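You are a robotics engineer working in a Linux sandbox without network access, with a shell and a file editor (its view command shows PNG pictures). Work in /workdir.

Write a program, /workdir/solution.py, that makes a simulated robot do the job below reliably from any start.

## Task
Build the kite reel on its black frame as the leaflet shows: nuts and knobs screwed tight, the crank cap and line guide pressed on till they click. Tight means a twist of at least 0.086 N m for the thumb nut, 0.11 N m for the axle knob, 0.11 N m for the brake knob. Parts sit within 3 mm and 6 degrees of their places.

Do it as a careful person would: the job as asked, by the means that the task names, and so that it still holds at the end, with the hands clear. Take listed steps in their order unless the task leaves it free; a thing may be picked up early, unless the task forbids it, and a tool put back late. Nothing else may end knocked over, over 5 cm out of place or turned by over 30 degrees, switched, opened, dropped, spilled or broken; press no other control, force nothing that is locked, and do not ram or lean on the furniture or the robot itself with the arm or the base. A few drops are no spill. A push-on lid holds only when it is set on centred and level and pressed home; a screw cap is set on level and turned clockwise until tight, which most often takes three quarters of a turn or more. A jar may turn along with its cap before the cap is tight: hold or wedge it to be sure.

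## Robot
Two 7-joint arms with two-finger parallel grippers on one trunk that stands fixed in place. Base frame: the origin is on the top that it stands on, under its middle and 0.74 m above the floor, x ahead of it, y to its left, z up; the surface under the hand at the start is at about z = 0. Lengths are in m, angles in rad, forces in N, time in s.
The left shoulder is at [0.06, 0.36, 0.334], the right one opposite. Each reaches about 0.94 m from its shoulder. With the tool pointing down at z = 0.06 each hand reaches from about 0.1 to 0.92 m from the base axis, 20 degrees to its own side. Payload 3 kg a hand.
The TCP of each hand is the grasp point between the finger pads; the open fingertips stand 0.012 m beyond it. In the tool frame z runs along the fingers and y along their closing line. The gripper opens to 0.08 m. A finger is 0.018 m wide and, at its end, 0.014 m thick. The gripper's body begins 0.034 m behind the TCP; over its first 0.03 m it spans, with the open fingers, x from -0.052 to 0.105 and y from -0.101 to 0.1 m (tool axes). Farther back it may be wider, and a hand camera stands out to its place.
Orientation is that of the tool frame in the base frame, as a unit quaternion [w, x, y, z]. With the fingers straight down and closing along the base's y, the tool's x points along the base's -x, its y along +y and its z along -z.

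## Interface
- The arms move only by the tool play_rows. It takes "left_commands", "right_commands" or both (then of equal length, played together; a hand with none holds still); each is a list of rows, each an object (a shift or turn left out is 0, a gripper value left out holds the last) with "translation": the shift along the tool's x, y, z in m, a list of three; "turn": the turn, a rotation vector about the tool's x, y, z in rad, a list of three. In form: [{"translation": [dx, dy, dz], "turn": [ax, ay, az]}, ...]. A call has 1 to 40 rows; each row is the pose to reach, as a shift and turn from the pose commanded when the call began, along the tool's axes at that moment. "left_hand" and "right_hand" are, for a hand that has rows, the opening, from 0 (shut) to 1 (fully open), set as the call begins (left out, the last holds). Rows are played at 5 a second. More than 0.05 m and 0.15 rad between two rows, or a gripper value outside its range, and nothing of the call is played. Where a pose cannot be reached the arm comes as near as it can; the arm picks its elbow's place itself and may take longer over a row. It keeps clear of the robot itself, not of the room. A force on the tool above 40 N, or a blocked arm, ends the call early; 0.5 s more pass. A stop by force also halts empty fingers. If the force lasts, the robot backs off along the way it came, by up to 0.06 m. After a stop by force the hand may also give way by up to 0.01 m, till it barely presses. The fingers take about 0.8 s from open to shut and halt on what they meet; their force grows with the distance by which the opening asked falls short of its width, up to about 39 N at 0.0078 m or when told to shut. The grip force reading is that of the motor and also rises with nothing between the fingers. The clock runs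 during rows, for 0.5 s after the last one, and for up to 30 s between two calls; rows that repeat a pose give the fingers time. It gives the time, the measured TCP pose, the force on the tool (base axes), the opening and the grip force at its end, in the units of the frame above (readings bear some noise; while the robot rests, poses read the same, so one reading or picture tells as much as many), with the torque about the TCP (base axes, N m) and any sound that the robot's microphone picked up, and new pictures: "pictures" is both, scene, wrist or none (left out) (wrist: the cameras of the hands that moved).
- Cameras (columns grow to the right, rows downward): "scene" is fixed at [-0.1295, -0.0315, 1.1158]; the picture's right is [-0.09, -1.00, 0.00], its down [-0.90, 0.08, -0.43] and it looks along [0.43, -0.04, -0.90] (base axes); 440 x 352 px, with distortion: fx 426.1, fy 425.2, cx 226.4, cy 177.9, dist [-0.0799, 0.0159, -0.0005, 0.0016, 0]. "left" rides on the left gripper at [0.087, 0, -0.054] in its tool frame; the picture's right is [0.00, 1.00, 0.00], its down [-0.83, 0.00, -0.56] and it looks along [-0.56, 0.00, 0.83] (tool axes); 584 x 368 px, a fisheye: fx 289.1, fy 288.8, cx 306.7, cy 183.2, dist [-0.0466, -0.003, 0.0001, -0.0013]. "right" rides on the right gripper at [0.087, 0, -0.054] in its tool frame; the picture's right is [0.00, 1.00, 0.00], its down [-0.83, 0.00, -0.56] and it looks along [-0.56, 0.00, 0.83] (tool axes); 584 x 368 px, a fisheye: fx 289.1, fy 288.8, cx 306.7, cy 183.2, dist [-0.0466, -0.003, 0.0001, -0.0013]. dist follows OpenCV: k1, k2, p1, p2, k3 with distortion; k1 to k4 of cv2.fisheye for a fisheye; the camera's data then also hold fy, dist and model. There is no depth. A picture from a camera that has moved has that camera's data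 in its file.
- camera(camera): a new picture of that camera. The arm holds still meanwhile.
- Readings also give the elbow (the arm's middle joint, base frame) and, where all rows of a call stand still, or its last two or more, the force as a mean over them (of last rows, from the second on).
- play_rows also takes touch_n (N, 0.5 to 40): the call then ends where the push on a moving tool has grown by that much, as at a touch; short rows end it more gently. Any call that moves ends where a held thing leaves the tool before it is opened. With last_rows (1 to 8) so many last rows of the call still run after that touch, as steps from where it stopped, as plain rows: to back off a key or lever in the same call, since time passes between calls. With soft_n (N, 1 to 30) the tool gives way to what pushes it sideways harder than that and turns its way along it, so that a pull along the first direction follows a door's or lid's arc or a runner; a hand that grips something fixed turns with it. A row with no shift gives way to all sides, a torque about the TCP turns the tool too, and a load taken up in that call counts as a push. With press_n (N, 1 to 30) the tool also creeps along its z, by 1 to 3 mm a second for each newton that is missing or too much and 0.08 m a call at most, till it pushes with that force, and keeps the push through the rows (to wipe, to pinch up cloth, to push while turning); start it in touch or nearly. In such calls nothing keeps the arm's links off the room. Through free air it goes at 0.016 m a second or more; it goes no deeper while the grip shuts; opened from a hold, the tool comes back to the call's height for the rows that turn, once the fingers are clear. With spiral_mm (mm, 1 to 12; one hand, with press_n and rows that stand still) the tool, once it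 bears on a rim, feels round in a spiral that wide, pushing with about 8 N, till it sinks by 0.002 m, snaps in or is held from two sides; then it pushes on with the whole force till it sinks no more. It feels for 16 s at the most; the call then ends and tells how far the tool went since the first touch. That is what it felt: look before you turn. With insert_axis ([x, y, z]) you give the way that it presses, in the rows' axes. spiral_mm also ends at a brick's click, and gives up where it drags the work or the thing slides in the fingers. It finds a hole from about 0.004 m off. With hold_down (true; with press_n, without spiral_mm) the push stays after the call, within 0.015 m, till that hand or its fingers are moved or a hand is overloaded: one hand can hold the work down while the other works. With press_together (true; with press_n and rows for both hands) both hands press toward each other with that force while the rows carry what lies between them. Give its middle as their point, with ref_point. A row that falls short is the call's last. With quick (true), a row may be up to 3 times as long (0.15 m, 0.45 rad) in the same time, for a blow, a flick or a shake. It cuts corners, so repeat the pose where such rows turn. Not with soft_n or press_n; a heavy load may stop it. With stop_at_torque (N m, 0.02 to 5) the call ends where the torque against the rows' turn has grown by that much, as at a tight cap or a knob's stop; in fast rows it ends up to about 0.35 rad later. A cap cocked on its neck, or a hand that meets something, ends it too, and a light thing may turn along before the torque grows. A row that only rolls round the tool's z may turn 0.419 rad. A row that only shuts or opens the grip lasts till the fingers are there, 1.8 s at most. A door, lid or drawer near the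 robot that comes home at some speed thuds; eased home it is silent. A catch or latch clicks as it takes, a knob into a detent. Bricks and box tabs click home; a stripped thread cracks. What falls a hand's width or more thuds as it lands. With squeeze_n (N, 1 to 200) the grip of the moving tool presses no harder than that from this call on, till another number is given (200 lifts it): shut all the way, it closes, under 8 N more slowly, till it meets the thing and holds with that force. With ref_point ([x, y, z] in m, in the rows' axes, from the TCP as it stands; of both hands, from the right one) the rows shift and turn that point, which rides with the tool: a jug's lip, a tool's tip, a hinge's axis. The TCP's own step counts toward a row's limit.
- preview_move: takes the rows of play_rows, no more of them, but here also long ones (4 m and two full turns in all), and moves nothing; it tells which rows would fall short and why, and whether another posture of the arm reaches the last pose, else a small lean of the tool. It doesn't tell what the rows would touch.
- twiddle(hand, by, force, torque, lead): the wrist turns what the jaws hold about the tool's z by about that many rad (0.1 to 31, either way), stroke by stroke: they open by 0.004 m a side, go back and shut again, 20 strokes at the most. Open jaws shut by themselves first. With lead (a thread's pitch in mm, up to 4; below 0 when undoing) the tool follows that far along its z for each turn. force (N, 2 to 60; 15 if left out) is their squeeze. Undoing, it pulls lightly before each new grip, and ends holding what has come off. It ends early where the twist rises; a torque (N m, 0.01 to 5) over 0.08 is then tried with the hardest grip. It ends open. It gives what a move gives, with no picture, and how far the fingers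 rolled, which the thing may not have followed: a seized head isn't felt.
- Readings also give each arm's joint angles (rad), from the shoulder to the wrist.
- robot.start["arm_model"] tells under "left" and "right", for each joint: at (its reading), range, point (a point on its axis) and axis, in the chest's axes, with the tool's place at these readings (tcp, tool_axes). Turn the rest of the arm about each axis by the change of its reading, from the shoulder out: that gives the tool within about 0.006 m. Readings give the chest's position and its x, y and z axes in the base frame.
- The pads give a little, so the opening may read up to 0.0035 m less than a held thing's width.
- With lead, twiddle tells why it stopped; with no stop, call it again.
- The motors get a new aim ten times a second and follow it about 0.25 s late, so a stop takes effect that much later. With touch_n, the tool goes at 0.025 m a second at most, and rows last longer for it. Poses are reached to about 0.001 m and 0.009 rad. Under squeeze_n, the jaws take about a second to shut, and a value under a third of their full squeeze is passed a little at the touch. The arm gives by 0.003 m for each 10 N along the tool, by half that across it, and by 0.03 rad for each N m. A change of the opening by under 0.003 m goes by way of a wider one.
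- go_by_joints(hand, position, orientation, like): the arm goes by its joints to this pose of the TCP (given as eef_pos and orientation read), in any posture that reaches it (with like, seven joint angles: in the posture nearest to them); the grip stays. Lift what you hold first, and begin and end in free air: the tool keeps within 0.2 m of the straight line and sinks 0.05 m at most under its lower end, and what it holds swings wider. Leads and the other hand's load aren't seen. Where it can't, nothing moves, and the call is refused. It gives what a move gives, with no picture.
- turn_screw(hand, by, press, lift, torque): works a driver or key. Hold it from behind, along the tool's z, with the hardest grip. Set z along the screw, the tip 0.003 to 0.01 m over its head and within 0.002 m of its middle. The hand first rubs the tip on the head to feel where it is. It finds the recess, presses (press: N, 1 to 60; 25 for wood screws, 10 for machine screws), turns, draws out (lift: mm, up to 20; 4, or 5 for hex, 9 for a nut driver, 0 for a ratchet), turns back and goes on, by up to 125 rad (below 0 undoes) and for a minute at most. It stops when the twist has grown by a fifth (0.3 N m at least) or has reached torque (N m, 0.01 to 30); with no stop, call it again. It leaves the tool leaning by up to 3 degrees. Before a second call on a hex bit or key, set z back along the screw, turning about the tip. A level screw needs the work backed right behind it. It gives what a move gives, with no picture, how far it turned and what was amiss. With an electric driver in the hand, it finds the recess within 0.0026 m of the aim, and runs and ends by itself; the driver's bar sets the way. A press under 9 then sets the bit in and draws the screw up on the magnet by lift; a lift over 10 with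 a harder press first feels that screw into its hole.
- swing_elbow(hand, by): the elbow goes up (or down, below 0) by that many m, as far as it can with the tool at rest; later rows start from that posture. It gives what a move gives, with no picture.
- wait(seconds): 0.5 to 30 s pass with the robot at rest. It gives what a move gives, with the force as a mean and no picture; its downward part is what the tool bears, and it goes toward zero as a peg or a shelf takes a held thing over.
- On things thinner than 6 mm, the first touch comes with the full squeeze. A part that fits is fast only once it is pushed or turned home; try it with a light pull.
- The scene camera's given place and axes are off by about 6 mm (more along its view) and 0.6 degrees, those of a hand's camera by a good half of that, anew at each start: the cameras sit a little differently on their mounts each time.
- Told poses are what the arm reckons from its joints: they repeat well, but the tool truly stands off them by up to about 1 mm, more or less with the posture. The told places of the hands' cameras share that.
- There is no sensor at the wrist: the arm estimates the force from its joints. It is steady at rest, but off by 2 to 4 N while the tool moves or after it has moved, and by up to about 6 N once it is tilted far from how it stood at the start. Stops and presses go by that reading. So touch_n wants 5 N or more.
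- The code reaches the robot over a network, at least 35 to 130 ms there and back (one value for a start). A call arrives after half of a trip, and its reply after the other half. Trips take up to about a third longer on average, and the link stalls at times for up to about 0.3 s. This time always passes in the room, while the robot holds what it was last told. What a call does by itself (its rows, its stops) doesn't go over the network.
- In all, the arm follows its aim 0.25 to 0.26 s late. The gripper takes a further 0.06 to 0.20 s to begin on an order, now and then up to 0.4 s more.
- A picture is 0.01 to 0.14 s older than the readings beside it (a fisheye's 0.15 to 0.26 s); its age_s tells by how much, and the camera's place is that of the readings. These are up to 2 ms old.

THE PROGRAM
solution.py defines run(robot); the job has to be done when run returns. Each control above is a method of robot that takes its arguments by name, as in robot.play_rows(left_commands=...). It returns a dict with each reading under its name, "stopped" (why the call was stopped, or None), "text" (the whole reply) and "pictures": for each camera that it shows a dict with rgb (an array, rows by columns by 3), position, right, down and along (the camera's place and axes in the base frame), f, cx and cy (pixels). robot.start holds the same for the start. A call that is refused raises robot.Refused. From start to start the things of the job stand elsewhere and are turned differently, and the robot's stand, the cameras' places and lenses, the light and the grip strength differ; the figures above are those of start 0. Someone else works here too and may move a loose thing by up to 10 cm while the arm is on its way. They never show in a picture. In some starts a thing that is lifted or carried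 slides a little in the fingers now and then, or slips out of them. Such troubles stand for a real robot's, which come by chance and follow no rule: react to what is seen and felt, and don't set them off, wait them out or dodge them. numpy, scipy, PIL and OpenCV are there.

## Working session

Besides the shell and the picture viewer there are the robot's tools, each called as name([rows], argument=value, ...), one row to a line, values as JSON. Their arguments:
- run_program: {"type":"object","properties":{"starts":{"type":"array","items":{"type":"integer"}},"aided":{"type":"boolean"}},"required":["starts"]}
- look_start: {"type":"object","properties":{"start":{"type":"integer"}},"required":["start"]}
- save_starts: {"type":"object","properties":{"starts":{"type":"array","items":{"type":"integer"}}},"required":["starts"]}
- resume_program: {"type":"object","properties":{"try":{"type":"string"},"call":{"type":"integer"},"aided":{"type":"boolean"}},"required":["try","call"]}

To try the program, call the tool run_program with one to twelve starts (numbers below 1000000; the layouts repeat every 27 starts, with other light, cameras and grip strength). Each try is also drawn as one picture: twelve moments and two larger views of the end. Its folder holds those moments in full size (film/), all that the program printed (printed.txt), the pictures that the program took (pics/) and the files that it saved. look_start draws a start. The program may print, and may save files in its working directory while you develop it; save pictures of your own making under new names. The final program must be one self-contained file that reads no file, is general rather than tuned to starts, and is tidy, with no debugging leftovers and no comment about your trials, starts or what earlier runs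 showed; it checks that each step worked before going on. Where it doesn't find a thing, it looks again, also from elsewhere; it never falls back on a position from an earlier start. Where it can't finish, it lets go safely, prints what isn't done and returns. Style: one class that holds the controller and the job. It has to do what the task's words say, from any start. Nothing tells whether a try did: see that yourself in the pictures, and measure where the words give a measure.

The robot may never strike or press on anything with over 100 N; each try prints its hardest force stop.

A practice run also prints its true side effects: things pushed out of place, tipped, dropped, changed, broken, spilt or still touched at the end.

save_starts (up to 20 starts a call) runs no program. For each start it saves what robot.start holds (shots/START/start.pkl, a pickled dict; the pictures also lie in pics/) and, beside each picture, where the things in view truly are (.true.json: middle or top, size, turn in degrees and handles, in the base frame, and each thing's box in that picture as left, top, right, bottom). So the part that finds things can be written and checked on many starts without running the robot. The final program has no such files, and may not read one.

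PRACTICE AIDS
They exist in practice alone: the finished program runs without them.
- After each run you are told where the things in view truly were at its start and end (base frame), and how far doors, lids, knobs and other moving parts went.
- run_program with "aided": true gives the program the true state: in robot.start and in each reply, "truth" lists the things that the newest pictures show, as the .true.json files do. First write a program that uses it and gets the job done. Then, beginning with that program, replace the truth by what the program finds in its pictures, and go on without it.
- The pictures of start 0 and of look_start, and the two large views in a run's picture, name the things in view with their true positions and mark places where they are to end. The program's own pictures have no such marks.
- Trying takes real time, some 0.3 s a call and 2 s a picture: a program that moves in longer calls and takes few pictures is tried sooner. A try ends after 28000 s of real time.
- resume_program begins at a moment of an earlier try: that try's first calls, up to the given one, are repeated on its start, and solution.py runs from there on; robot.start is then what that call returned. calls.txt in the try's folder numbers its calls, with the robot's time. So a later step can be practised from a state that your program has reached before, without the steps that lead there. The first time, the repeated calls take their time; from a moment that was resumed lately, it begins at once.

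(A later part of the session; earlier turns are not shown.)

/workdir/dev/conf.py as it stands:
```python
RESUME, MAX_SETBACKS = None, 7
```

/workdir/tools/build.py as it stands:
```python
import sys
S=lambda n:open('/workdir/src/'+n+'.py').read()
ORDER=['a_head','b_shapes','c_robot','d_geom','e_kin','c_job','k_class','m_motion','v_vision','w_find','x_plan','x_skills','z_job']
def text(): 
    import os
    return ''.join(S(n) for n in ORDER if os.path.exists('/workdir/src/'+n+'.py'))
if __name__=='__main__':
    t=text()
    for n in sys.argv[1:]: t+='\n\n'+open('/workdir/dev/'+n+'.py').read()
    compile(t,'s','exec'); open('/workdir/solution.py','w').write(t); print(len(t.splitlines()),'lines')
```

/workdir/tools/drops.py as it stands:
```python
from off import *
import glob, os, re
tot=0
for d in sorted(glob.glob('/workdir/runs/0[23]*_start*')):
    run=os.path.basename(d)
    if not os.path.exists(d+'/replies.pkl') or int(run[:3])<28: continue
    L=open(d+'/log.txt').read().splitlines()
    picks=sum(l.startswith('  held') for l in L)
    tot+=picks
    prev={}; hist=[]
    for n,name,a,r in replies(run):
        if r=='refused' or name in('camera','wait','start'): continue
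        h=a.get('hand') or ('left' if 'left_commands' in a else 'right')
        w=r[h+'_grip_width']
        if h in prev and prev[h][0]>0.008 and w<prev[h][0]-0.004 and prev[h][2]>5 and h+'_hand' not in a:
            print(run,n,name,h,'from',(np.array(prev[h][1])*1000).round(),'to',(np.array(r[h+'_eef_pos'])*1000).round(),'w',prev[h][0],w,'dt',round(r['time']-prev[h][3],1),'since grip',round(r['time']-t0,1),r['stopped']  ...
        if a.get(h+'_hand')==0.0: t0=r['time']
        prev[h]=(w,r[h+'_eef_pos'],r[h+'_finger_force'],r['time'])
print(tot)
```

```bash
cd /workdir; python3 tools/build.py proxy full; wc -l solution.py
```

```text
2027 lines
2027 solution.py
```

run_program(starts=[126,91,101,56,68,73,76,80], aided=true)

```text
start 126: the program ran to its end; ended at 566 s after 333 calls; force stops 0; side effects: none; picture: runs/033_start126/film.png
truly, at the start (base frame, m): reel spacer middle [0.065, 0.241, 0.005], turned -22.0 degrees; studded flange middle [0.277, 0.241, 0.022], turned -95.0 degrees; line spool middle [0.221, 0.429, 0.013], turned 46.0 degrees; crank flange middle [0.26, -0.32, 0.023], turned -120.0 degrees; ball bearing middle [0.13, -0.068, 0.004], turned 62.0 degrees; ball bearing middle [0.174, -0.088, 0.004], turned 98.0 degrees; crank grip middle [0.176, -0.015, 0.017], turned 126.0 degrees; thumb nut middle [0.442, -0.282, 0.009], turned -95.0 degrees; thumb nut middle [0.071, -0.093, 0.009], turned -163.0 degrees; thumb nut middle [0.052, -0.244, 0.009], turned -18.0 degrees; axle knob middle [0.126, -0.479, 0.01], turned -90.0 degrees; brake knob middle [0.336, -0.147, 0.011], turned 38.0 degrees; crank cap middle [0.141, 0.032, 0.006], turned -57.0 degrees; line guide middle [0.032, 0.154, 0.02], turned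 -5.0 degrees; leaflet middle [0.511, -0.006, 0.133], turned -92.0 degrees
truly, at the end (base frame, m): reel spacer middle [0.065, 0.241, 0.005], turned -22.0 degrees; studded flange middle [0.277, 0.241, 0.022], turned -95.0 degrees; line spool middle [0.221, 0.429, 0.013], turned 46.0 degrees; crank flange middle [0.26, -0.32, 0.023], turned -120.0 degrees; ball bearing middle [0.34, -0.221, 0.004], turned 2.0 degrees; ball bearing middle [0.381, -0.281, 0.004], turned 77.0 degrees; crank grip middle [0.34, 0.099, 0.017], turned 6.0 degrees; thumb nut middle [0.442, -0.282, 0.009], turned -95.0 degrees; thumb nut middle [0.071, -0.093, 0.009], turned -163.0 degrees; thumb nut middle [0.052, -0.244, 0.009], turned -18.0 degrees; axle knob middle [0.126, -0.479, 0.01], turned -90.0 degrees; brake knob middle [0.336, -0.147, 0.011], turned 38.0 degrees; crank cap middle [0.181, 0.161, 0.006], turned -27.0 degrees; line guide middle [0.032, 0.154, 0.02], turned -5.0 degrees
ended at step 0 #333 t566 r523 ['Trying again: the right hand was stopped on its way.', 'Trying again: the right arm finds no way to its goal.', 'Giving up: dev limit. Not done: spacer, studded flange, bearing, spool']

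start 91: the program ran to its end; ended at 2583 s after 1856 calls; force stops 0; side effects: none; picture: runs/033_start91/film.png
truly, at the start (base frame, m): studded flange middle [0.362, 0.205, 0.022], turned 171.0 degrees; line spool middle [0.353, 0.411, 0.013], turned -91.0 degrees; crank flange middle [0.318, -0.43, 0.023], turned -120.0 degrees; ball bearing middle [0.308, 0.054, 0.004], turned 51.0 degrees; ball bearing middle [0.166, -0.555, 0.004], turned -177.0 degrees; crank grip middle [0.091, 0.145, 0.017], turned -163.0 degrees; thumb nut middle [0.377, -0.096, 0.009], turned 135.0 degrees; thumb nut middle [0.537, -0.531, 0.009], turned -80.0 degrees; axle knob middle [0.184, -0.302, 0.01], turned -109.0 degrees; brake knob middle [0.442, -0.673, 0.011], turned 71.0 degrees; line guide middle [0.386, -0.157, 0.02], turned 179.0 degrees; leaflet middle [0.58, -0.113, 0.133], turned -85.0 degrees; reel frame middle [0.285, -0.157, 0.048], turned -90.0 degrees
truly, at the end (base frame, m): studded flange middle [0.284, -0.11, 0.052], turned -89.0 degrees; crank flange middle [0.284, -0.11, 0.083], turned -90.0 degrees; crank grip middle [0.226, -0.11, 0.081], turned 164.0 degrees; thumb nut middle [0.264, -0.145, 0.072], turned 58.0 degrees; thumb nut middle [0.324, -0.109, 0.072], turned 108.0 degrees; thumb nut middle [0.263, -0.076, 0.072], turned 10.0 degrees; axle knob middle [0.284, -0.11, 0.088], turned 133.0 degrees; brake knob middle [0.284, -0.196, 0.077], turned -4.0 degrees; crank cap middle [0.226, -0.11, 0.105], turned -56.0 degrees; line guide middle [0.284, -0.018, 0.04], turned -89.0 degrees
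ended at step 13 #1849 t2583 r3026 ['Trying again: the left hand was stopped on its way.', 'Trying again: the left hand was stopped on its way.', 'The reel is built.']

start 101: the program ran to its end; ended at 3080 s after 2162 calls; force stops 0; side effects: none; picture: runs/033_start101/film.png
truly, at the start (base frame, m): reel spacer middle [0.195, -0.208, 0.005], turned 100.0 degrees; studded flange middle [0.354, 0.088, 0.022], turned -73.0 degrees; line spool middle [0.411, 0.32, 0.013], turned 177.0 degrees; crank flange middle [0.456, -0.472, 0.023], turned 91.0 degrees; ball bearing middle [0.097, 0.018, 0.004], turned -51.0 degrees; ball bearing middle [0.42, -0.216, 0.004], turned -84.0 degrees; crank grip middle [0.416, -0.047, 0.017], turned 23.0 degrees; thumb nut middle [0.071, -0.128, 0.009], turned -152.0 degrees; thumb nut middle [0.128, -0.485, 0.009], turned 134.0 degrees; thumb nut middle [0.249, -0.298, 0.009], turned 28.0 degrees; axle knob middle [0.269, -0.167, 0.01], turned 14.0 degrees; brake knob middle [0.462, -0.659, 0.011], turned -31.0 degrees; crank cap middle [0.156, 0.262, 0.006], turned -24.0 degrees; line guide middle [0.107, 0.215, 0.02], turned 18.0 degrees; leaflet middle [0.609, -0.106, 0.133], turned -87.0 degrees; reel frame middle [0.335, -0.207, 0.048], turned -90.0 degrees
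truly, at the end (base frame, m): studded flange middle [0.336, -0.161, 0.052], turned 30.0 degrees; line spool middle [0.336, -0.162, 0.047], turned -34.0 degrees; crank flange middle [0.336, -0.161, 0.083], turned -92.0 degrees; crank grip middle [0.278, -0.159, 0.081], turned 174.0 degrees; thumb nut middle [0.316, -0.195, 0.072], turned 136.0 degrees; thumb nut middle [0.316, -0.126, 0.072], turned -136.0 degrees; thumb nut middle [0.376, -0.161, 0.072], turned 165.0 degrees; axle knob middle [0.335, -0.16, 0.088], turned -75.0 degrees; brake knob middle [0.335, -0.246, 0.077], turned 59.0 degrees; crank cap middle [0.278, -0.159, 0.105], turned -141.0 degrees; line guide middle [0.335, -0.068, 0.04], turned 90.0 degrees
ended at step 13 #2159 t3080 r3650 ['Trying again: the right hand was stopped on its way.', 'Trying again: the right hand was stopped on its way.', 'The reel is built.']

start 56: the program ran to its end; ended at 2467 s after 1748 calls; force stops 0; side effects: none; picture: runs/033_start56/film.png
truly, at the start (base frame, m): studded flange middle [0.342, 0.111, 0.022], turned 7.0 degrees; line spool middle [0.496, 0.334, 0.013], turned -6.0 degrees; crank flange middle [0.338, -0.452, 0.023], turned 91.0 degrees; ball bearing middle [0.274, -0.194, 0.004], turned -12.0 degrees; ball bearing middle [0.412, -0.556, 0.004], turned -85.0 degrees; crank grip middle [0.156, -0.195, 0.017], turned -31.0 degrees; thumb nut middle [0.177, -0.24, 0.009], turned 70.0 degrees; thumb nut middle [0.486, -0.419, 0.009], turned -177.0 degrees; thumb nut middle [0.216, -0.283, 0.009], turned 62.0 degrees; axle knob middle [0.514, -0.595, 0.01], turned 171.0 degrees; brake knob middle [0.307, -0.606, 0.011], turned -31.0 degrees; crank cap middle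 [0.263, -0.125, 0.006], turned 111.0 degrees; line guide middle [0.076, -0.056, 0.02], turned -5.0 degrees; leaflet middle [0.601, -0.129, 0.133], turned -91.0 degrees; reel frame middle [0.335, -0.207, 0.048], turned -90.0 degrees
truly, at the end (base frame, m): studded flange middle [0.335, -0.161, 0.052], turned 30.0 degrees; crank flange middle [0.335, -0.16, 0.083], turned -90.0 degrees; crank grip middle [0.278, -0.161, 0.081], turned 89.0 degrees; thumb nut middle [0.375, -0.161, 0.072], turned 164.0 degrees; thumb nut middle [0.315, -0.126, 0.072], turned -100.0 degrees; thumb nut middle [0.314, -0.196, 0.072], turned -108.0 degrees; axle knob middle [0.335, -0.16, 0.088], turned -143.0 degrees; brake knob middle [0.335, -0.246, 0.077], turned 69.0 degrees; crank cap middle [0.277, -0.16, 0.105], turned -163.0 degrees; line guide middle [0.335, -0.068, 0.04], turned -89.0 degrees
ended at step 13 #1743 t2467 r2924 ['Trying again: the studded flange slid in the fingers.', 'The reel is built.']

start 68: the program ran to its end; ended at 3235 s after 2174 calls; force stops 0; side effects: none; picture: runs/033_start68/film.png
truly, at the start (base frame, m): reel spacer middle [0.144, 0.155, 0.005], turned -3.0 degrees; studded flange middle [0.21, 0.491, 0.022], turned 106.0 degrees; line spool middle [0.422, 0.504, 0.013], turned -89.0 degrees; crank flange middle [0.138, -0.212, 0.023], turned 99.0 degrees; ball bearing middle [0.212, 0.111, 0.004], turned 145.0 degrees; ball bearing middle [0.399, -0.052, 0.004], turned 96.0 degrees; crank grip middle [0.204, 0.155, 0.017], turned -144.0 degrees; thumb nut middle [0.406, 0.067, 0.009], turned -73.0 degrees; thumb nut middle [0.1, 0.077, 0.009], turned 65.0 degrees; thumb nut middle [0.403, 0.023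, 0.009], turned -116.0 degrees; axle knob middle [0.296, -0.205, 0.01], turned -90.0 degrees; brake knob middle [0.296, -0.104, 0.011], turned 24.0 degrees; crank cap middle [0.357, 0.288, 0.006], turned 83.0 degrees; line guide middle [0.234, -0.052, 0.02], turned 102.0 degrees; leaflet middle [0.565, 0.172, 0.133], turned -83.0 degrees; reel frame middle [0.285, 0.143, 0.048], turned -90.0 degrees
truly, at the end (base frame, m): studded flange middle [0.285, 0.19, 0.052], turned 149.0 degrees; crank flange middle [0.285, 0.19, 0.083], turned -92.0 degrees; crank grip middle [0.228, 0.192, 0.081], turned -11.0 degrees; thumb nut middle [0.325, 0.19, 0.072], turned -76.0 degrees; thumb nut middle [0.266, 0.225, 0.072], turned -74.0 degrees; thumb nut middle [0.265, 0.156, 0.072], turned 7.0 degrees; axle knob middle [0.285, 0.189, 0.088], turned -90.0 degrees; brake knob middle [0.285, 0.103, 0.077], turned -36.0 degrees; crank cap middle [0.227, 0.192, 0.105], turned 18.0 degrees; line guide middle [0.285, 0.281, 0.04], turned -89.0 degrees
ended at step 13 #2173 t3235 r3519 ['Trying again: the thumb nut is not on its stud 1.', 'Trying again: the thumb nut slipped out of the fingers.', 'The reel is built.']

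start 73: the program ran to its end; ended at 1305 s after 805 calls; force stops 0; side effects: none; picture: runs/033_start73/film.png
truly, at the start (base frame, m): reel spacer middle [0.389, -0.086, 0.005], turned -163.0 degrees; studded flange middle [0.349, 0.22, 0.022], turned -106.0 degrees; line spool middle [0.382, 0.503, 0.013], turned -49.0 degrees; crank flange middle [0.354, -0.316, 0.023], turned -3.0 degrees; ball bearing middle [0.435, 0.068, 0.004], turned 32.0 degrees; ball bearing middle [0.404, -0.187, 0.004], turned 14.0 degrees; crank grip middle [0.364, 0.35, 0.017], turned 85.0 degrees; thumb nut middle [0.274, -0.028, 0.009], turned -38.0 degrees; thumb nut middle [0.433, -0.109, 0.009], turned 104.0 degrees; axle knob middle [0.196, -0.077, 0.01], turned 173.0 degrees; brake knob middle [0.505, -0.392, 0.011], turned -78.0 degrees; leaflet middle [0.575, 0.005, 0.133], turned -92.0 degrees; reel frame middle [0.335, -0.057, 0.048], turned -90.0 degrees
truly, at the end (base frame, m): reel spacer middle [0.464, -0.034, 0.01], turned -63.0 degrees; studded flange middle [0.349, 0.22, 0.022], turned -106.0 degrees; line spool middle [0.382, 0.503, 0.013], turned -49.0 degrees; crank flange middle [0.354, -0.316, 0.023], turned -3.0 degrees; ball bearing middle [0.221, 0.181, 0.004], turned 34.0 degrees; ball bearing middle [0.404, -0.187, 0.004], turned 14.0 degrees; crank grip middle [0.364, 0.35, 0.017], turned 85.0 degrees; thumb nut middle [0.191, -0.52, 0.009], turned 110.0 degrees; thumb nut middle [0.2, 0.0, 0.009], turned -52.0 degrees; thumb nut middle [0.241, -0.141, 0.009], turned 119.0 degrees; axle knob middle [0.196, -0.077, 0.01], turned 173.0 degrees; brake knob middle [0.505, -0.392, 0.011], turned -78.0 degrees; line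 guide middle [0.183, -0.168, 0.02], turned -143.0 degrees
ended at step 0 #805 t1305 r1137 ['Trying again: no hand can grip the spacer.', 'Trying again: no hand can grip the spacer.', 'Giving up: dev limit. Not done: spacer, studded flange, bearing, spool']

start 76: the program ran to its end; ended at 1698 s after 1217 calls; force stops 0; side effects: none; picture: runs/033_start76/film.png
truly, at the start (base frame, m): reel spacer middle [0.4, 0.174, 0.005], turned 50.0 degrees; studded flange middle [0.377, 0.378, 0.022], turned -98.0 degrees; line spool middle [0.313, 0.584, 0.013], turned -155.0 degrees; crank flange middle [0.164, 0.012, 0.023], turned -110.0 degrees; ball bearing middle [0.06, 0.514, 0.004], turned 147.0 degrees; ball bearing middle [0.448, 0.155, 0.004], turned 65.0 degrees; crank grip middle [0.14, 0.221, 0.017], turned 23.0 degrees; thumb nut middle [0.232, -0.145, 0.009], turned -93.0 degrees; thumb nut middle [0.426, -0.128, 0.009], turned 74.0 degrees; thumb nut middle [0.265, -0.402, 0.009], turned 78.0 degrees; axle knob middle [0.113, -0.191, 0.01], turned 168.0 degrees; brake knob middle [0.46, -0.076, 0.011], turned -97.0 degrees; crank cap middle [0.52, 0.557, 0.006], turned -125.0 degrees; line guide middle [0.176, 0.135, 0.02], turned -29.0 degrees; leaflet middle [0.606, 0.217, 0.133], turned -94.0 degrees; reel frame middle [0.335, 0.093, 0.048], turned -90.0 degrees
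truly, at the end (base frame, m): studded flange middle [0.335, 0.141, 0.052], turned -62.0 degrees; line spool middle [0.334, 0.139, 0.047], turned 127.0 degrees; crank flange middle [0.335, 0.141, 0.083], turned 178.0 degrees; ball bearing middle [0.335, 0.141, 0.073], turned -122.0 degrees; crank grip middle [0.14, 0.221, 0.017], turned 23.0 degrees; thumb nut middle [0.333, 0.101, 0.072], turned 80.0 degrees; thumb nut middle [0.301, 0.163, 0.072], turned 161.0 degrees; thumb nut middle [0.265, -0.402, 0.009], turned 78.0 degrees; axle knob middle [0.113, -0.191, 0.01], turned 168.0 degrees; brake knob middle [0.46, -0.076, 0.011], turned -97.0 degrees; line guide middle [0.176, 0.135, 0.02], turned -29.0 degrees
ended at step 8 #1209 t1698 r1947 ['Trying again: the left arm finds no way to its goal.', 'Trying again: the left arm finds no way to its goal.', 'Giving up: dev limit. Not done: thumb nut, axle knob, crank grip, cran']

start 80: the program ran to its end; ended at 2752 s after 1999 calls; force stops 0; side effects: none; picture: runs/033_start80/film.png
truly, at the start (base frame, m): reel spacer middle [0.422, 0.324, 0.005], turned 68.0 degrees; studded flange middle [0.407, 0.478, 0.022], turned 119.0 degrees; line spool middle [0.368, 0.738, 0.013], turned 24.0 degrees; crank flange middle [0.29, -0.108, 0.023], turned -97.0 degrees; ball bearing middle [0.203, 0.483, 0.004], turned 50.0 degrees; ball bearing middle [0.269, 0.399, 0.004], turned -147.0 degrees; crank grip middle [0.395, 0.217, 0.017], turned -79.0 degrees; thumb nut middle [0.41, 0.165, 0.009], turned -95.0 degrees; thumb nut middle [0.474, 0.127, 0.009], turned -156.0 degrees; axle knob middle [0.32, -0.257, 0.01], turned -59.0 degrees; brake knob middle [0.436, -0.225, 0.011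], turned 109.0 degrees; crank cap middle [0.111, 0.665, 0.006], turned -162.0 degrees; line guide middle [0.177, 0.188, 0.02], turned 25.0 degrees; leaflet middle [0.623, 0.238, 0.133], turned -90.0 degrees; reel frame middle [0.335, 0.193, 0.048], turned -90.0 degrees
truly, at the end (base frame, m): studded flange middle [0.335, 0.239, 0.052], turned 150.0 degrees; line spool middle [0.334, 0.238, 0.047], turned 112.0 degrees; crank flange middle [0.334, 0.239, 0.083], turned -89.0 degrees; crank grip middle [0.276, 0.238, 0.081], turned -112.0 degrees; thumb nut middle [0.315, 0.204, 0.072], turned 95.0 degrees; thumb nut middle [0.375, 0.239, 0.072], turned -16.0 degrees; thumb nut middle [0.315, 0.273, 0.072], turned 38.0 degrees; axle knob middle [0.335, 0.239, 0.088], turned 75.0 degrees; brake knob middle [0.335, 0.153, 0.077], turned -146.0 degrees; line guide middle [0.335, 0.331, 0.04], turned -90.0 degrees
ended at step 13 #1995 t2752 r3186 ['Trying again: the axle knob slid in the fingers.', 'Trying again: the brake knob slid in the fingers.', 'The reel is built.']
```

```bash
cd /workdir; for s in 126 91 101 56 68 73 76 80; do echo ==== $s; grep -E "!!|search|examine|SKIP|REFUSED" runs/033_start$s/log.txt | cut -c1-150 | sed 's/File "solution.py", //; s/Trying again: //' ; done
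```

```text
==== 126
!! the right hand was stopped on its way. line 1215, in reach
!! the right hand was stopped on its way. line 1215, in reach
!! the right hand was stopped on its way. line 1215, in reach
!! the right arm finds no way to its goal. line 1219, in approach
!! the right hand was stopped on its way. line 1215, in reach
!! the right arm finds no way to its goal. line 1219, in approach
!! the right hand was stopped on its way. line 1215, in reach
!! the right arm finds no way to its goal. line 1219, in approach
!! Giving up: dev limit. Not done: spacer, studded flange, bearing, spool, crank flange, bearing, thumb nut, thumb nut, thumb nut, axle knob, crank gr
==== 91
!! the bearing is no longer where it was. line 1344, in find_again
   REFUSED go_by_joints it found no way there; nothing moved
   REFUSED go_by_joints it found no way there; nothing moved
   REFUSED go_by_joints it found no way there; nothing moved
!! the left hand was stopped on its way. line 1215, in reach
   REFUSED go_by_joints it found no way there; nothing moved
!! the left hand was stopped on its way. line 1215, in reach
   REFUSED go_by_joints it found no way there; nothing moved
!! the left hand was stopped on its way. line 1215, in reach
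   REFUSED go_by_joints it found no way there; nothing moved
!! the left hand was stopped on its way. line 1215, in reach
   REFUSED go_by_joints it found no way there; nothing moved
!! The reel is built. 
==== 101
!! the left hand was stopped on its way. line 1215, in reach
   REFUSED go_by_joints it found no way there; nothing moved
!! the thumb nut does not get tight. line 1547, in screw_tight
!! the left hand was stopped on its way. line 1215, in reach
!! the left arm finds no way to its goal. line 1219, in approach
!! the left hand was stopped on its way. line 1215, in reach
!! the right hand was stopped on its way. line 1215, in reach
!! the right hand was stopped on its way. line 1215, in reach
   REFUSED go_by_joints it found no way there; nothing moved
   REFUSED go_by_joints it found no way there; nothing moved
!! the right hand was stopped on its way. line 1215, in reach
!! the right hand was stopped on its way. line 1215, in reach
!! The reel is built. 
==== 56
!! the studded flange slid in the fingers. line 1295, in check_grip
   REFUSED go_by_joints it found no way there; nothing moved
   REFUSED go_by_joints it found no way there; nothing moved
   REFUSED go_by_joints it found no way there; nothing moved
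   REFUSED go_by_joints it found no way there; nothing moved
   REFUSED go_by_joints it found no way there; nothing moved
!! The reel is built. 
==== 68
!! the thumb nut is no longer where it was. line 1344, in find_again
!! the thumb nut is not on its stud 1. line 1591, in inspect
 search thumb nut #768 t1053 r1026
   REFUSED go_by_joints it found no way there; nothing moved
!! the thumb nut slipped out of the fingers. line 473, in after_move
!! The reel is built. 
==== 73
!! the spacer is not on its axle. line 1591, in inspect
 search spacer #275 t382 r345
!! no hand can grip the spacer. line 1752, in bring_out
!! no hand can grip the spacer. line 1752, in bring_out
!! no hand can grip the spacer. line 1752, in bring_out
!! no hand can grip the spacer. line 1752, in bring_out
!! no hand can grip the spacer. line 1752, in bring_out
!! no hand can grip the spacer. line 1752, in bring_out
!! no hand can grip the spacer. line 1752, in bring_out
!! Giving up: dev limit. Not done: spacer, studded flange, bearing, spool, crank flange, bearing, thumb nut, thumb nut, thumb nut, axle knob, crank gr
==== 76
!! the bearing is no longer where it was. line 1344, in find_again
   REFUSED go_by_joints it found no way there; nothing moved
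!! the left arm finds no way to its goal. line 1219, in approach
   REFUSED go_by_joints it found no way there; nothing moved
!! the left arm finds no way to its goal. line 1219, in approach
   REFUSED go_by_joints it found no way there; nothing moved
!! the left arm finds no way to its goal. line 1219, in approach
   REFUSED go_by_joints it found no way there; nothing moved
!! the left arm finds no way to its goal. line 1219, in approach
   REFUSED go_by_joints it found no way there; nothing moved
!! the left arm finds no way to its goal. line 1219, in approach
   REFUSED go_by_joints it found no way there; nothing moved
!! the left arm finds no way to its goal. line 1219, in approach
   REFUSED go_by_joints it found no way there; nothing moved
!! the left arm finds no way to its goal. line 1219, in approach
   REFUSED go_by_joints it found no way there; nothing moved
!! the left arm finds no way to its goal. line 1219, in approach
!! Giving up: dev limit. Not done: thumb nut, axle knob, crank grip, crank cap, brake knob, line guide. if self.setbacks > MAX_SETBACKS: self.setbacks
==== 80
!! the bearing is no longer where it was. line 1344, in find_again
!! the bearing is no longer where it was. line 1344, in find_again
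   REFUSED go_by_joints it found no way there; nothing moved
   REFUSED go_by_joints it found no way there; nothing moved
   REFUSED go_by_joints it found no way there; nothing moved
   REFUSED go_by_joints it found no way there; nothing moved
!! the axle knob slid in the fingers. line 1295, in check_grip
!! the brake knob slid in the fingers. line 1295, in check_grip
!! The reel is built. 
```

```bash
cd /workdir; sed -n '3,200p' runs/033_start126/log.txt | cut -c1-420 | grep -v "fit \|touch_n"
```

```text
ready ['stand', 'leaflet'] [('spacer', 64, 244, np.float64(0.9)), ('spool', 221, 430, np.float64(1.1)), ('spacer', 173, -88, np.float64(1.3)), ('spacer', 129, -68, np.float64(1.2)), ('thumb nut', 69, -92, np.float64(1.1)), ('thumb nut', 51, -242, np.float64(0.7)), ('line guide', 31, 154, np.float64(0.7)), ('crank grip', 173, -14, np.float64(0.9)), ('brake knob', 335, -147, np.float64(1.4)), ('studded flange', 276, 24
 pick crank grip [173.4  -14.25   0.     0.  ] left yaw 150 lean 0.0 open 0.034 #113 t170 r164
  held [175.28 -14.87  -0.     0.  ] ([0.176, -0.015, 0.017], 126.0) offset [ 0.34  0.   30.31] seen 0.0 w 0.018 #136 t208 r191
 put aside #136 t208 r191
 pick bearing [128.53 -68.21   0.     0.  ] left yaw 120 lean 0.0 open 0.036 #146 t225 r213
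  held [129.11 -68.09   0.     0.  ] ([0.13, -0.068, 0.004], 62.0) offset [-0.3   0.   15.76] seen 0.0 w 0.0208 #165 t254 r235
 put aside #165 t254 r235
 pick crank cap [140.52  33.     0.     0.  ] right yaw -150 lean 0.0 open 0.03 #175 t273 r258
  held [139.92  31.84   0.     0.  ] ([0.141, 0.032, 0.006], -57.0) offset [-0.01  0.   14.8 ] seen 0.0 w 0.0152 #198 t313 r286
 put aside #198 t313 r286
 pick bearing [173.42 -87.52   0.     0.  ] left yaw -150 lean 0.0 open 0.029 #209 t329 r308
  held [173.68 -87.67   0.     0.  ] ([0.174, -0.088, 0.004], 98.0) offset [ 0.1   0.   15.18] seen 0.0 w 0.0204 #238 t375 r337
 put aside #238 t375 r337
saved 0 248
== step 0 spacer #248 t390 r354
 pick spacer [ 64.35 240.89  -0.     0.  ] right yaw 105 lean 0.35 open 0.036 #248 t390 r360
   #265 play_rows {} [ 64.3 239.8  98.7] F [0.8, -0.5, 0.7] T [0.37, 0.29, 0.14] w 0.036 right hand out of reach, approached as far as the arm can: row 1 (row 1: the arm would meet the robot's body; short by 0.003 m and 0.0 rad)
!! Trying again: the right hand was stopped on its way. File "solution.py", line 1215, in reach
== step 0 spacer #266 t425 r380
 pick spacer [ 64.35 240.89  -0.     0.  ] right yaw 105 lean 0.35 open 0.036 #266 t425 r390
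   #275 play_rows {} [ 65.  240.3  98.6] F [0.6, 0.0, 1.6] T [0.24, 0.08, 0.16] w 0.036 right hand out of reach, approached as far as the arm can: row 1 (row 1: the arm would meet the robot's body; short by 0.003 m and 0.0 rad)
!! Trying again: the right hand was stopped on its way. File "solution.py", line 1215, in reach
== step 0 spacer #276 t442 r401
 pick spacer [ 64.35 240.89  -0.     0.  ] right yaw 105 lean 0.35 open 0.036 #276 t442 r409
   #285 play_rows {} [ 64.9 240.   98.1] F [0.1, -1.0, 0.6] T [0.44, 0.12, 0.08] w 0.036 right hand out of reach, approached as far as the arm can: row 1 (row 1: the arm would meet the robot's body; short by 0.003 m and 0.0 rad)
!! Trying again: the right hand was stopped on its way. File "solution.py", line 1215, in reach
== step 0 spacer #286 t459 r418
 pick spacer [ 64.35 240.89  -0.     0.  ] right yaw -30 lean -0.9 open 0.029 #286 t459 r427
   #291 play_rows {} [ 68.8 238.8 167.5] F [-0.5, -2.6, -1.0] T [0.44, 0.14, -0.18] w 0.0292 right hand out of reach, approached as far as the arm can: row 1 (row 1: the arm would meet the robot's body; short by 0.031 m and 0.0 rad)
!! Trying again: the right arm finds no way to its goal. File "solution.py", line 1219, in approach
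== step 0 spacer #292 t476 r437
 pick spacer [ 64.35 240.89  -0.     0.  ] right yaw 105 lean 0.35 open 0.036 #292 t476 r444
   #303 play_rows {} [ 65.4 240.   98. ] F [0.0, -0.8, 0.1] T [0.35, 0.36, -0.02] w 0.036 right hand out of reach, approached as far as the arm can: row 1 (row 1: the arm would meet the robot's body; short by 0.003 m and 0.0 rad)
!! Trying again: the right hand was stopped on its way. File "solution.py", line 1215, in reach
== step 0 spacer #304 t498 r458
 pick spacer [ 64.35 240.89  -0.     0.  ] right yaw -30 lean -0.9 open 0.029 #304 t498 r466
   #309 play_rows {} [ 68.9 238.3 167.7] F [0.0, -2.6, -1.4] T [0.76, 0.04, -0.01] w 0.0292 right hand out of reach, approached as far as the arm can: row 1 (row 1: the arm would meet the robot's body; short by 0.031 m and 0.0 rad)
!! Trying again: the right arm finds no way to its goal. File "solution.py", line 1219, in approach
== step 0 spacer #310 t515 r476
 pick spacer [ 64.35 240.89  -0.     0.  ] right yaw 105 lean 0.35 open 0.036 #310 t515 r483
   #321 play_rows {} [ 65.2 239.9  99. ] F [-0.5, 0.1, 0.4] T [0.33, 0.12, 0.22] w 0.036 right hand out of reach, approached as far as the arm can: row 1 (row 1: the arm would meet the robot's body; short by 0.003 m and 0.0 rad)
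!! Trying again: the right hand was stopped on its way. File "solution.py", line 1215, in reach
== step 0 spacer #322 t536 r496
 pick spacer [ 64.35 240.89  -0.     0.  ] right yaw -30 lean -0.9 open 0.029 #322 t536 r505
   #327 play_rows {} [ 68.9 238.2 167.2] F [1.0, -3.1, -1.5] T [0.64, 0.32, 0.08] w 0.0292 right hand out of reach, approached as far as the arm can: row 1 (row 1: the arm would meet the robot's body; short by 0.031 m and 0.0 rad)
!! Trying again: the right arm finds no way to its goal. File "solution.py", line 1219, in approach
!! Giving up: dev limit. Not done: spacer, studded flange, bearing, spool, crank flange, bearing, thumb nut, thumb nut, thumb nut, axle knob, crank grip, crank cap, brake knob, line guide. if self.setbacks > MAX_SETBACKS: self.setbacks = -9; raise L
```

```bash
cd /workdir; awk '/== step 8/{f=1} f' runs/033_start76/log.txt | cut -c1-480 | head -24; echo; awk '/== step 0/{f=1} f' runs/033_start73/log.txt | cut -c1-260 | head -50
```

```text
== step 8 thumb nut #978 t1361 r1718
    fit measure_reel [988] [ 0.03  0.13 -0.51 -4.64] 0.73
  reel right [334.08 141.77] 87.5 [([0.335, 0.141, 0.052], -152.0), ([0.335, 0.141, 0.083], 88.0)] #988 t1379 r1729
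    fit measure_post [1000, 1004] [-0.27  0.47 -0.44  0.  ] 0.91
    fit measure_post [1000, 1004] [-0.26 -0.02 -0.44  0.  ] 0.91
    fit measure_post [1000, 1004] [-0.26 -0.02 -0.44  0.  ] 0.91
  post stud 3 [ 0.74 -0.52 -0.44  0.  ] #1004 t1402 r1745
 pick thumb nut [ 265.19 -400.81    0.      0.  ] left yaw 0 lean 0.0 open 0.033 #1004 t1402 r1745
   REFUSED go_by_joints it found no way there; nothing moved
   #1014 play_rows {} [ 274.1 -394.9  172. ] F [-0.6, -0.6, -1.1] T [0.03, -0.03, -0.11] w 0.0328 left hand out of reach, approached as far as the arm can: row 3 (row 3: the arm would meet the other arm; short by 0.011 m and 0.052 rad)
!! Trying again: the left arm finds no way to its goal. File "solution.py", line 1219, in approach
== step 8 thumb nut #1014 t1418 r1754
    fit measure_reel [1023] [ 0.89 -0.55 -0.34  6.71] 0.73
  reel right [333.96 142.21] 87.5 [([0.335, 0.141, 0.052], -152.0), ([0.335, 0.141, 0.083], 88.0)] #1023 t1435 r1766
    fit measure_post [1035, 1039] [ 0.41  0.54 -0.2   0.  ] 0.91
    fit measure_post [1035, 1039] [-0.01  0.08 -0.1   0.  ] 0.89
    fit measure_post [1035, 1039] [-0.01  0.08 -0.1   0.  ] 0.89
  post stud 3 [ 1.41 -0.46 -0.2   0.  ] #1039 t1458 r1781
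 pick thumb nut [ 265.19 -400.81    0.      0.  ] left yaw -30 lean 0.0 open 0.033 #1039 t1458 r1781
   REFUSED go_by_joints it found no way there; nothing moved
   #1049 play_rows {} [ 273.2 -394.9  172.4] F [1.6, 0.6, 0.2] T [-0.16, 0.09, -0.05] w 0.0328 left hand out of reach, approached as far as the arm can: row 3 (row 3: the arm would meet the other arm; short by 0.01 m and 0.035 rad)
!! Trying again: the left arm finds no way to its goal. File "solution.py", line 1219, in approach
== step 8 thumb nut #1049 t1475 r1792
    fit measure_reel [1055] [ 0.71 -0.07 -0.32 -6.94] 0.7

== step 0 spacer #224 t330 r309
    fit measure_post [232, 236] [-0.01  0.14  0.01  0.  ] 0.7
    fit measure_post [232, 236] [-0.01  0.14  0.01  0.  ] 0.7
    fit measure_post [232, 236] [-0.01  0.14  0.01  0.  ] 0.7
  post axle [-0.01 -1.86  0.01  0.  ] #236 t344 r318
 pick spacer [388.56 -85.5    0.     0.  ] right yaw 0 lean 0.0 open 0.029 #236 t344 r318
    fit find_again [244, 248] [-0.26 -0.18  0.13  0.  ] 0.76
   #256 play_rows {'touch_n': 10} [388.3 -88.3  14.4] F [-1.1, 0.0, 0.1] T [0.18, -0.16, 0.01] w 0.0287 
    fit seen_in_hand [259] [-0.58 -0.07  0.    0.  ] 0.46
    in hand [-0.34 -1.07 14.37] (array([-0.65,  0.29,  9.5 ]), 0)
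  held [388.31 -87.68   0.     0.  ] ([0.389, -0.088, 0.005], -152.0) offset [ 0.08  0.   14.37] seen [-0.34 -1.07 14.37] w 0.02 #261 t370 r335
   #262 go_by_joints {'hand': 'right'} [334.4 -11.4 170. ] F [-0.5, 0.0, -0.7] T [0.29, -0.09, -0.16] w 0.0 heard: thud | stopped (right hand): the held thing left the tool; the commanded pose is now the measured one
   #263 play_rows {} [334.3 -11.5 170.3] F [-0.7, 0.1, -0.4] T [0.16, -0.15, -0.19] w 0.0 stopped in row 1 (right hand): the held thing left the tool; the commanded pose is now the measured one
    fit inspect [268, 272] [ 1.08 -0.28 -2.03  0.  ] 0.25
!! Trying again: the spacer is not on its axle. File "solution.py", line 1591, in inspect
== step 0 spacer #275 t382 r345
 search spacer #275 t382 r345
  RESTS [730, 736, 742] spacer [458.67 -37.48  10.9 ] [116.  90.   0.] 0.86 ([0.464, -0.034, 0.01], -63.0, 90) #742 t1138 r951
  RESTS [752, 758, 768] bearing [220.57 179.71   0.  ] [0. 0. 0.] 0.75 ([0.221, 0.181, 0.004], 34.0, 0) #768 t1182 r985
  RESTS [774, 780, 786] bearing [ 403.95 -188.22    0.  ] [-0.  0.  0.] 0.85 ([0.404, -0.187, 0.004], 14.0, 0) #786 t1209 r1009
!! Trying again: no hand can grip the spacer. File "solution.py", line 1752, in bring_out
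== step 0 spacer #789 t1223 r1026
!! Trying again: no hand can grip the spacer. File "solution.py", line 1752, in bring_out
== step 0 spacer #791 t1235 r1044
!! Trying again: no hand can grip the spacer. File "solution.py", line 1752, in bring_out
== step 0 spacer #793 t1247 r1060
!! Trying again: no hand can grip the spacer. File "solution.py", line 1752, in bring_out
== step 0 spacer #795 t1259 r1078
!! Trying again: no hand can grip the spacer. File "solution.py", line 1752, in bring_out
== step 0 spacer #797 t1272 r1097
!! Trying again: no hand can grip the spacer. File "solution.py", line 1752, in bring_out
== step 0 spacer #799 t1284 r1114
!! Trying again: no hand can grip the spacer. File "solution.py", line 1752, in bring_out
!! Giving up: dev limit. Not done: spacer, studded flange, bearing, spool, crank flange, bearing, thumb nut, thumb nut, thumb nut, axle knob, crank grip, crank cap, brake knob, line guide. if self.setbacks > MAX_SETBACKS: self.setbacks = -9; raise L
```

```bash
cd /workdir; for s in 91 101 56 68 80; do echo == $s; grep -E "out of reach|!!| pick |REFUSED|== step" runs/033_start$s/log.txt | grep -B2 -A1 -E "out of reach|REFUSED" | cut -c1-330 | sed -E 's/F \[.*\] w/w/; s/hand out of reach, approached as far as the arm can//; s/File "solution.py", //; s/go_by_joints it found no way there; nothing moved//' | grep -v "^--" | grep -v "== step"; done
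```

```text
== 91
 pick crank flange [ 318.71 -430.04    0.   2610.  ] left yaw -45 lean 0.2 open 0.048 #468 t627 r587
   REFUSED 
 pick crank flange [ 418.01  219.95    0.   2850.  ] right yaw 15 lean 0.0 open 0.048 #522 t701 r662
 pick bearing [ 165.92 -555.47    0.      0.  ] right yaw -60 lean -0.6 open 0.036 #569 t752 r722
   REFUSED 
   #600 play_rows {'touch_n': 6} [ 421.1 -260.6   23.7] w 0.0205 right : row 5 (row 5: joint 6, 7 at its end (1 is at the shoulder); short by 0.005 m and 0.017 rad)
 pick bearing [ 421.29 -260.23    0.      0.  ] left yaw 0 lean 0.0 open 0.036 #620 t823 r785
 pick axle knob [ 184.94 -300.43   -0.      0.  ] left yaw -120 lean 0.35 open 0.044 #1209 t1658 r2013
   REFUSED 
   #1227 play_rows {} [ 185.3 -299.7   91.6] w 0.0441 left : row 2 (row 2: the arm would meet the robot's body; short by 0.042 m and 0.0 rad)
!! Trying again: the left hand was stopped on its way. line 1215, in reach
 pick axle knob [ 184.94 -300.43   -0.      0.  ] left yaw -150 lean 0.2 open 0.037 #1228 t1692 r2045
   REFUSED 
   #1241 play_rows {} [ 185.8 -300.   100.4] w 0.0369 left : row 1 (row 1: the arm would meet the robot's body; short by 0.01 m and 0.0 rad)
!! Trying again: the left hand was stopped on its way. line 1215, in reach
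 pick axle knob [ 184.94 -300.43   -0.      0.  ] left yaw -120 lean 0.35 open 0.044 #1242 t1714 r2070
   REFUSED 
   #1255 play_rows {} [ 185.2 -300.4   92.5] w 0.0441 left : row 1 (row 1: the arm would meet the robot's body; short by 0.004 m and 0.0 rad)
!! Trying again: the left hand was stopped on its way. line 1215, in reach
 pick axle knob [ 184.94 -300.43   -0.      0.  ] left yaw -180 lean 0.2 open 0.037 #1256 t1736 r2093
   REFUSED 
   #1269 play_rows {} [ 189.8 -299.9   98.7] w 0.0369 left : row 1 (row 1: the arm would meet the robot's body; short by 0.01 m and 0.0 rad)
!! Trying again: the left hand was stopped on its way. line 1215, in reach
 pick axle knob [ 184.94 -300.43   -0.      0.  ] right yaw 30 lean -0.8 open 0.037 #1270 t1760 r2117
   REFUSED 
 pick axle knob [ 419.48 -280.59    0.      0.  ] right yaw 0 lean 0.0 open 0.044 #1321 t1838 r2178
 pick crank grip [ 88.96 145.48   0.     0.  ] right yaw 30 lean 0.0 open 0.034 #1454 t2046 r2463
   #1461 play_rows {} [124.  165.5  88.2] w 0.0346 right : row 2 (row 2: the arm would meet the robot's body; short by 0.009 m and 0.0 rad)
== 101
 pick thumb nut [ 248.58 -297.31   -0.      0.  ] left yaw 15 lean 0.0 open 0.033 #606 t765 r756
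   #613 play_rows {} [ 248.7 -297.8  102.2] w 0.0327 left : row 1 (row 1: the arm would meet the robot's body; short by 0.031 m and 0.0 rad)
!! Trying again: the left hand was stopped on its way. line 1215, in reach
 pick thumb nut [  71.79 -126.64   -0.      0.  ] left yaw 105 lean 0.0 open 0.033 #630 t792 r778
   REFUSED 
!! Trying again: the thumb nut does not get tight. line 1547, in screw_tight
 pick thumb nut [ 248.58 -297.31   -0.      0.  ] left yaw 15 lean 0.0 open 0.033 #986 t1349 r1627
   #993 play_rows {} [ 248.5 -297.1  101.7] w 0.0333 left : row 1 (row 1: the arm would meet the robot's body; short by 0.031 m and 0.0 rad)
!! Trying again: the left hand was stopped on its way. line 1215, in reach
 pick thumb nut [ 248.58 -297.31   -0.      0.  ] left yaw -90 lean 0.0 open 0.033 #1010 t1380 r1648
   #1014 play_rows {} [ 248.9 -297.4  110.4] w 0.0333 left : row 2 (row 2: the arm would meet the robot's body; short by 0.004 m and 0.0 rad)
!! Trying again: the left arm finds no way to its goal. line 1219, in approach
 pick thumb nut [ 248.58 -297.31   -0.      0.  ] left yaw 15 lean 0.0 open 0.033 #1031 t1404 r1666
   #1036 play_rows {} [ 248.8 -297.3  101.7] w 0.0333 left : row 1 (row 1: the arm would meet the robot's body; short by 0.031 m and 0.0 rad)
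!! Trying again: the left hand was stopped on its way. line 1215, in reach
 pick crank cap [156.13 261.7    0.     0.  ] right yaw 135 lean 0.2 open 0.03 #1701 t2423 r3063
   #1717 play_rows {} [156.8 261.1  99. ] w 0.0303 right : row 1 (row 1: the arm would meet the robot's body; short by 0.004 m and 0.0 rad)
!! Trying again: the right hand was stopped on its way. line 1215, in reach
 pick crank cap [156.13 261.7    0.     0.  ] right yaw 165 lean 0.35 open 0.03 #1728 t2475 r3114
   #1744 play_rows {} [156.9 261.5  94.2] w 0.0303 right : row 2 (row 2: the arm would meet the robot's body; short by 0.025 m and 0.0 rad)
!! Trying again: the right hand was stopped on its way. line 1215, in reach
 pick crank cap [260.94  39.14   0.     0.  ] left yaw -15 lean 0.0 open 0.03 #1798 t2597 r3198
   REFUSED 
 pick brake knob [ 463.85 -657.17    0.      0.  ] right yaw 15 lean 0.0 open 0.04 #1911 t2720 r3303
   REFUSED 
 pick line guide [ 106.96  215.2     0.   1870.  ] right yaw 107 lean 0.0 open 0.025 #2023 t2905 r3521
   #2034 play_rows {} [107.  215.5 108.5] w 0.0253 right : row 2 (row 2: the arm would meet the robot's body; short by 0.012 m and 0.0 rad)
!! Trying again: the right hand was stopped on its way. line 1215, in reach
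 pick line guide [ 106.96  215.2     0.   1870.  ] right yaw 107 lean 0.0 open 0.025 #2035 t2921 r3532
   #2044 play_rows {} [107.2 215.5 108.1] w 0.0253 right : row 2 (row 2: the arm would meet the robot's body; short by 0.012 m and 0.0 rad)
!! Trying again: the right hand was stopped on its way. line 1215, in reach
== 56
 pick crank flange [ 336.94 -449.12   -0.     20.  ] left yaw -60 lean 0.35 open 0.048 #518 t707 r635
   REFUSED 
   REFUSED 
 pick crank flange [340.3  100.02  -0.    20.  ] right yaw -30 lean 0.0 open 0.048 #570 t787 r712
 pick thumb nut [ 215.29 -281.68   -0.      0.  ] left yaw -165 lean 0.0 open 0.033 #692 t934 r867
   REFUSED 
 pick crank cap [ 200.2  -140.92    0.      0.  ] left yaw 0 lean 0.0 open 0.03 #1405 t2007 r2410
   REFUSED 
 pick brake knob [ 311.36 -604.21   -0.      0.  ] right yaw -30 lean 0.0 open 0.04 #1521 t2138 r2549
   REFUSED 
== 68
!! Trying again: the thumb nut is not on its stud 1. line 1591, in inspect
   REFUSED 
 pick thumb nut [251.24 199.31  73.6  697.65] left yaw -35 lean -0.5 open 0.029 #847 t1185 r1133
== 80
 pick spacer [462.94 250.57   0.     0.  ] right yaw -15 lean 0.0 open 0.036 #209 t312 r292
   REFUSED 
 pick studded flange [405.91 477.19   0.   540.  ] left yaw 31 lean 0.0 open 0.041 #275 t382 r343
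   REFUSED 
 pick thumb nut [ 180.76 -144.27    0.      0.  ] left yaw 15 lean 0.0 open 0.033 #1049 t1424 r1615
   REFUSED 
 pick axle knob [ 319.66 -257.66    0.      0.  ] left yaw -15 lean 0.0 open 0.044 #1225 t1677 r2001
   REFUSED 
!! Trying again: the axle knob slid in the fingers. line 1295, in check_grip
```

```bash
cd /workdir; cat src/e_kin.py; cat tools/st.py tools/geo.py
```

```text
def top_points(solids, step=0.004):
    """Points that cover the top faces of the solids."""
    points = []
    for x, y, a, b, _, top in solids[solids[:, 2] > 0]:
        across, along = np.meshgrid(*(np.linspace(-1, 1, int(2 * half / step) + 3)
                                      for half in (a, b or a)))
        shrink = 1.0 if b else np.maximum(1.0, np.hypot(across, along))
        points.append(np.c_[(x + a * across / shrink).ravel(),
                            (y + (b or a) * along / shrink).ravel(), np.full(across.size, top)])
    return np.vstack(points)


def joint_frames(hand, joints):
    """The place and axes of each joint's frame; the last one is the tool's."""
    joints = np.asarray(joints, float)
    place = np.broadcast_to(SHOULDER * [1, SIDE[hand], 1], joints.shape[:-1] + (3,))
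    axes, frames = np.eye(3), []
    for k in range(7):
        place = place + axes @ LINKS[k]
        axes = axes @ (rot(1, joints[..., k]) if k % 2 else rot(2, -SIDE[hand] * joints[..., k]))
        frames.append((place, axes))
    return frames[:6] + [(place + TOOL_LENGTH * axes[..., 2], axes)]


def arm_balls(hand, joints):
    frames = joint_frames(hand, joints)
    return np.concatenate([frames[k][0][..., None, :] + balls[:, :3] @ frames[k][1].swapaxes(-1, -2)
                           for k, balls in LINK_BALLS.items()], -2)


def ball_gap(centres, radii, other_centres, other_radii):
    distances = np.linalg.norm(centres[..., :, None, :] - other_centres[..., None, :, :], axis=-1)
    return (distances - radii[:, None] - other_radii).min((-1, -2))


def shoulder_distance(hand, places):
    return np.hypot(places[..., 0] - SHOULDER[0], places[..., 1] - SIDE[hand] * SHOULDER[1])


def strain(hand, places):
    """How far these places lie outside the ring in which the hand easily points down at the table."""
    return np.maximum(np.abs(shoulder_distance(hand, places) - 0.56) - 0.19, 0)


def rest_posture(hand, work):
    """The arm's rest while the other works there; close by, the shoulder turns its narrow side to it."""
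    ahead, across = work[0] - SHOULDER[0], SHOULDER[1] - SIDE[hand] * work[1]
    if np.hypot(ahead, across) > 0.3:
        return PARKED
    facing = np.arctan2(across, ahead)
    swing = wrap(facing + 1.1, np.pi) - 1.1
    return np.array([swing, -0.15 * np.cos(facing - swing), -1.4 - swing, 1.9, 0.0, 1.24, -0.3])


def postures(hand, position, axes, rolls):
    """Closed-form inverse kinematics: four postures for each angle of the last joint."""
    sense = -SIDE[hand]
    rolls = np.repeat(rolls, 4)
    wrist_way, shoulder_way = np.resize([1, 1, -1, -1], len(rolls)), np.resize([1, -1], len(rolls))
    flange = axes @ rot(2, -sense * rolls)
    wrist = position - TOOL_LENGTH * axes[:, 2] - flange @ LINKS[6]
    reach = SHOULDER * [1, SIDE[hand], 1] - wrist
    upper, fore = LINKS[2] + LINKS[3], LINKS[4]
    lengths = np.linalg.norm(upper), np.linalg.norm(fore)
    with np.errstate(invalid="ignore"):
        elbow = (np.arccos(((reach ** 2).sum(1) - upper @ upper - fore @ fore) / 2 / np.prod(lengths))
                 + np.arctan2(upper[0], upper[2]) - np.arctan2(fore[0], fore[2]))
        from_elbow = -rot(1, -elbow) @ upper - fore
        from_flange = np.einsum("nij,ni->nj", flange, reach)
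        bend = (wrist_way * np.arccos(from_elbow[:, 2] / np.hypot(*from_flange[:, ::2].T))
                - np.arctan2(from_flange[:, 0], from_flange[:, 2]))
    bend = wrap(bend - 1.3) + 1.3
    from_wrist = np.einsum("nij,nj->ni", rot(1, bend), from_flange)
    twist = wrap(np.arctan2(from_elbow[:, 1], from_elbow[:, 0])
                 - np.arctan2(from_wrist[:, 1], from_wrist[:, 0]))
    arm = flange @ rot(1, -bend) @ rot(2, -twist) @ rot(1, -elbow)
    return np.c_[sense * np.arctan2(shoulder_way * arm[:, 1, 2], shoulder_way * arm[:, 0, 2]),
                 shoulder_way * np.arccos(np.clip(arm[:, 2, 2], -1, 1)),
                 sense * np.arctan2(shoulder_way * arm[:, 2, 1], -shoulder_way * arm[:, 2, 0]),
                 elbow, sense * twist, bend, rolls]
from off import *
def state(run,i):
    first,n,d=pickle.load(open(f'/workdir/runs/{run}/state{i}.pkl','rb'))
    b=None
    for k,name,a,r in replies(run):
        if r=='refused': continue
        if name=='start':
            s=r if 'arm_model' in r else dict(r,arm_model=pickle.load(open('/workdir/shots/0/start.pkl','rb'))['arm_model'])
            b=ReelBuilder(SimpleNamespace(start=s))
        if k>n: break
        if 'left_eef_pos' in r: b.reading=r
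    b.__dict__.update(d)
    for p in b.parts:
        if hasattr(p,'step'): p.step=STEPS[p.step]
    return b
# geometric dry run of the planning on the true layouts
from plantest import *
TR[10]=[t for t in TR[10] if t['name']!='reel frame']+[dict(name='reel frame',centre=[0.285,-0.157,0.048],yaw=-90)]
class Geo(ReelBuilder):
    def pick(self,part,plan):
        self.notes.append(desc(part,plan)+('T' if plan.tipping else ''))
        self.tried.append((part.kind,plan.hand,tool_yaw(plan.axes))); part.state='held'
        self.reading=dict(self.reading,**{plan.hand+'_eef_pos':np.r_[(part.pose[:3]+plan.reach)[:2],.17],plan.hand+'_orientation':np.roll(Rotation.from_matrix(plan.axes).as_quat(),1)})
        self.held[plan.hand]=SimpleNamespace(part=part,offset=plan.offset,axes=plan.part_axes,width=plan.width,yaw=tool_yaw(plan.axes),lean=plan.lean,tipping=plan.tipping)
    def put_aside(self,hand):
        held=self.held[hand]; lean,height,sink=self.setting(held)
        for position,axes,pose in self.set_down_ways(hand,lean,height):
            held.part.pose,held.part.state,self.held[hand]=pose,'loose',None; self.notes.append(f'->({pose[0]:.2f},{pose[1]:.2f})'); return
        raise RuntimeError('no room')
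    def search(self,kind): raise LookupError('missing '+kind)
    def examine(self,part): part.trust=np.inf
def make(s):
    b=prep(s); b.__class__=Geo; b.notes=[]; b.wall=b.A[0]+.445
    for p in b.parts: p.trust=np.inf
    return b
def dry(b,event=None):
    b.make_room()
    for i,st in enumerate(STEPS):
        b.tried=[]
        if st.kind=="brake knob": b.turned_reel(np.pi)
        if event: event(b,i)
        if b.loose(st.kind):
            b.dropped={k for k in b.dropped if not b.missing(k)}
            plan,p=b.choose(st); b.forget(p)
            if plan.cost>4: b.notes.append('dear '+desc(p,plan))
        else:
            b.notes.append('(no '+st.kind+')')
            if not any(b.placing(h,st,np.array([0,0.05*(st.kind=='spool'),GRIPS[st.kind][1]+.012]),tool_axes(np.pi/2).T) for h in SIDE): b.notes.append('NO PLACING')
        b.parts.append(thing(st.kind,b.seat(st),'fitted',step=st))
if __name__=='__main__':
  for s in map(int,sys.argv[1:]):
    b=make(s); t0=time.time()
    try: dry(b)
    except (RuntimeError,LookupError) as e: b.notes.append(f'FAIL {e}')
    print(s,b.A[:2],' '.join(b.notes),f'[{time.time()-t0:.0f}s]',flush=True)
```

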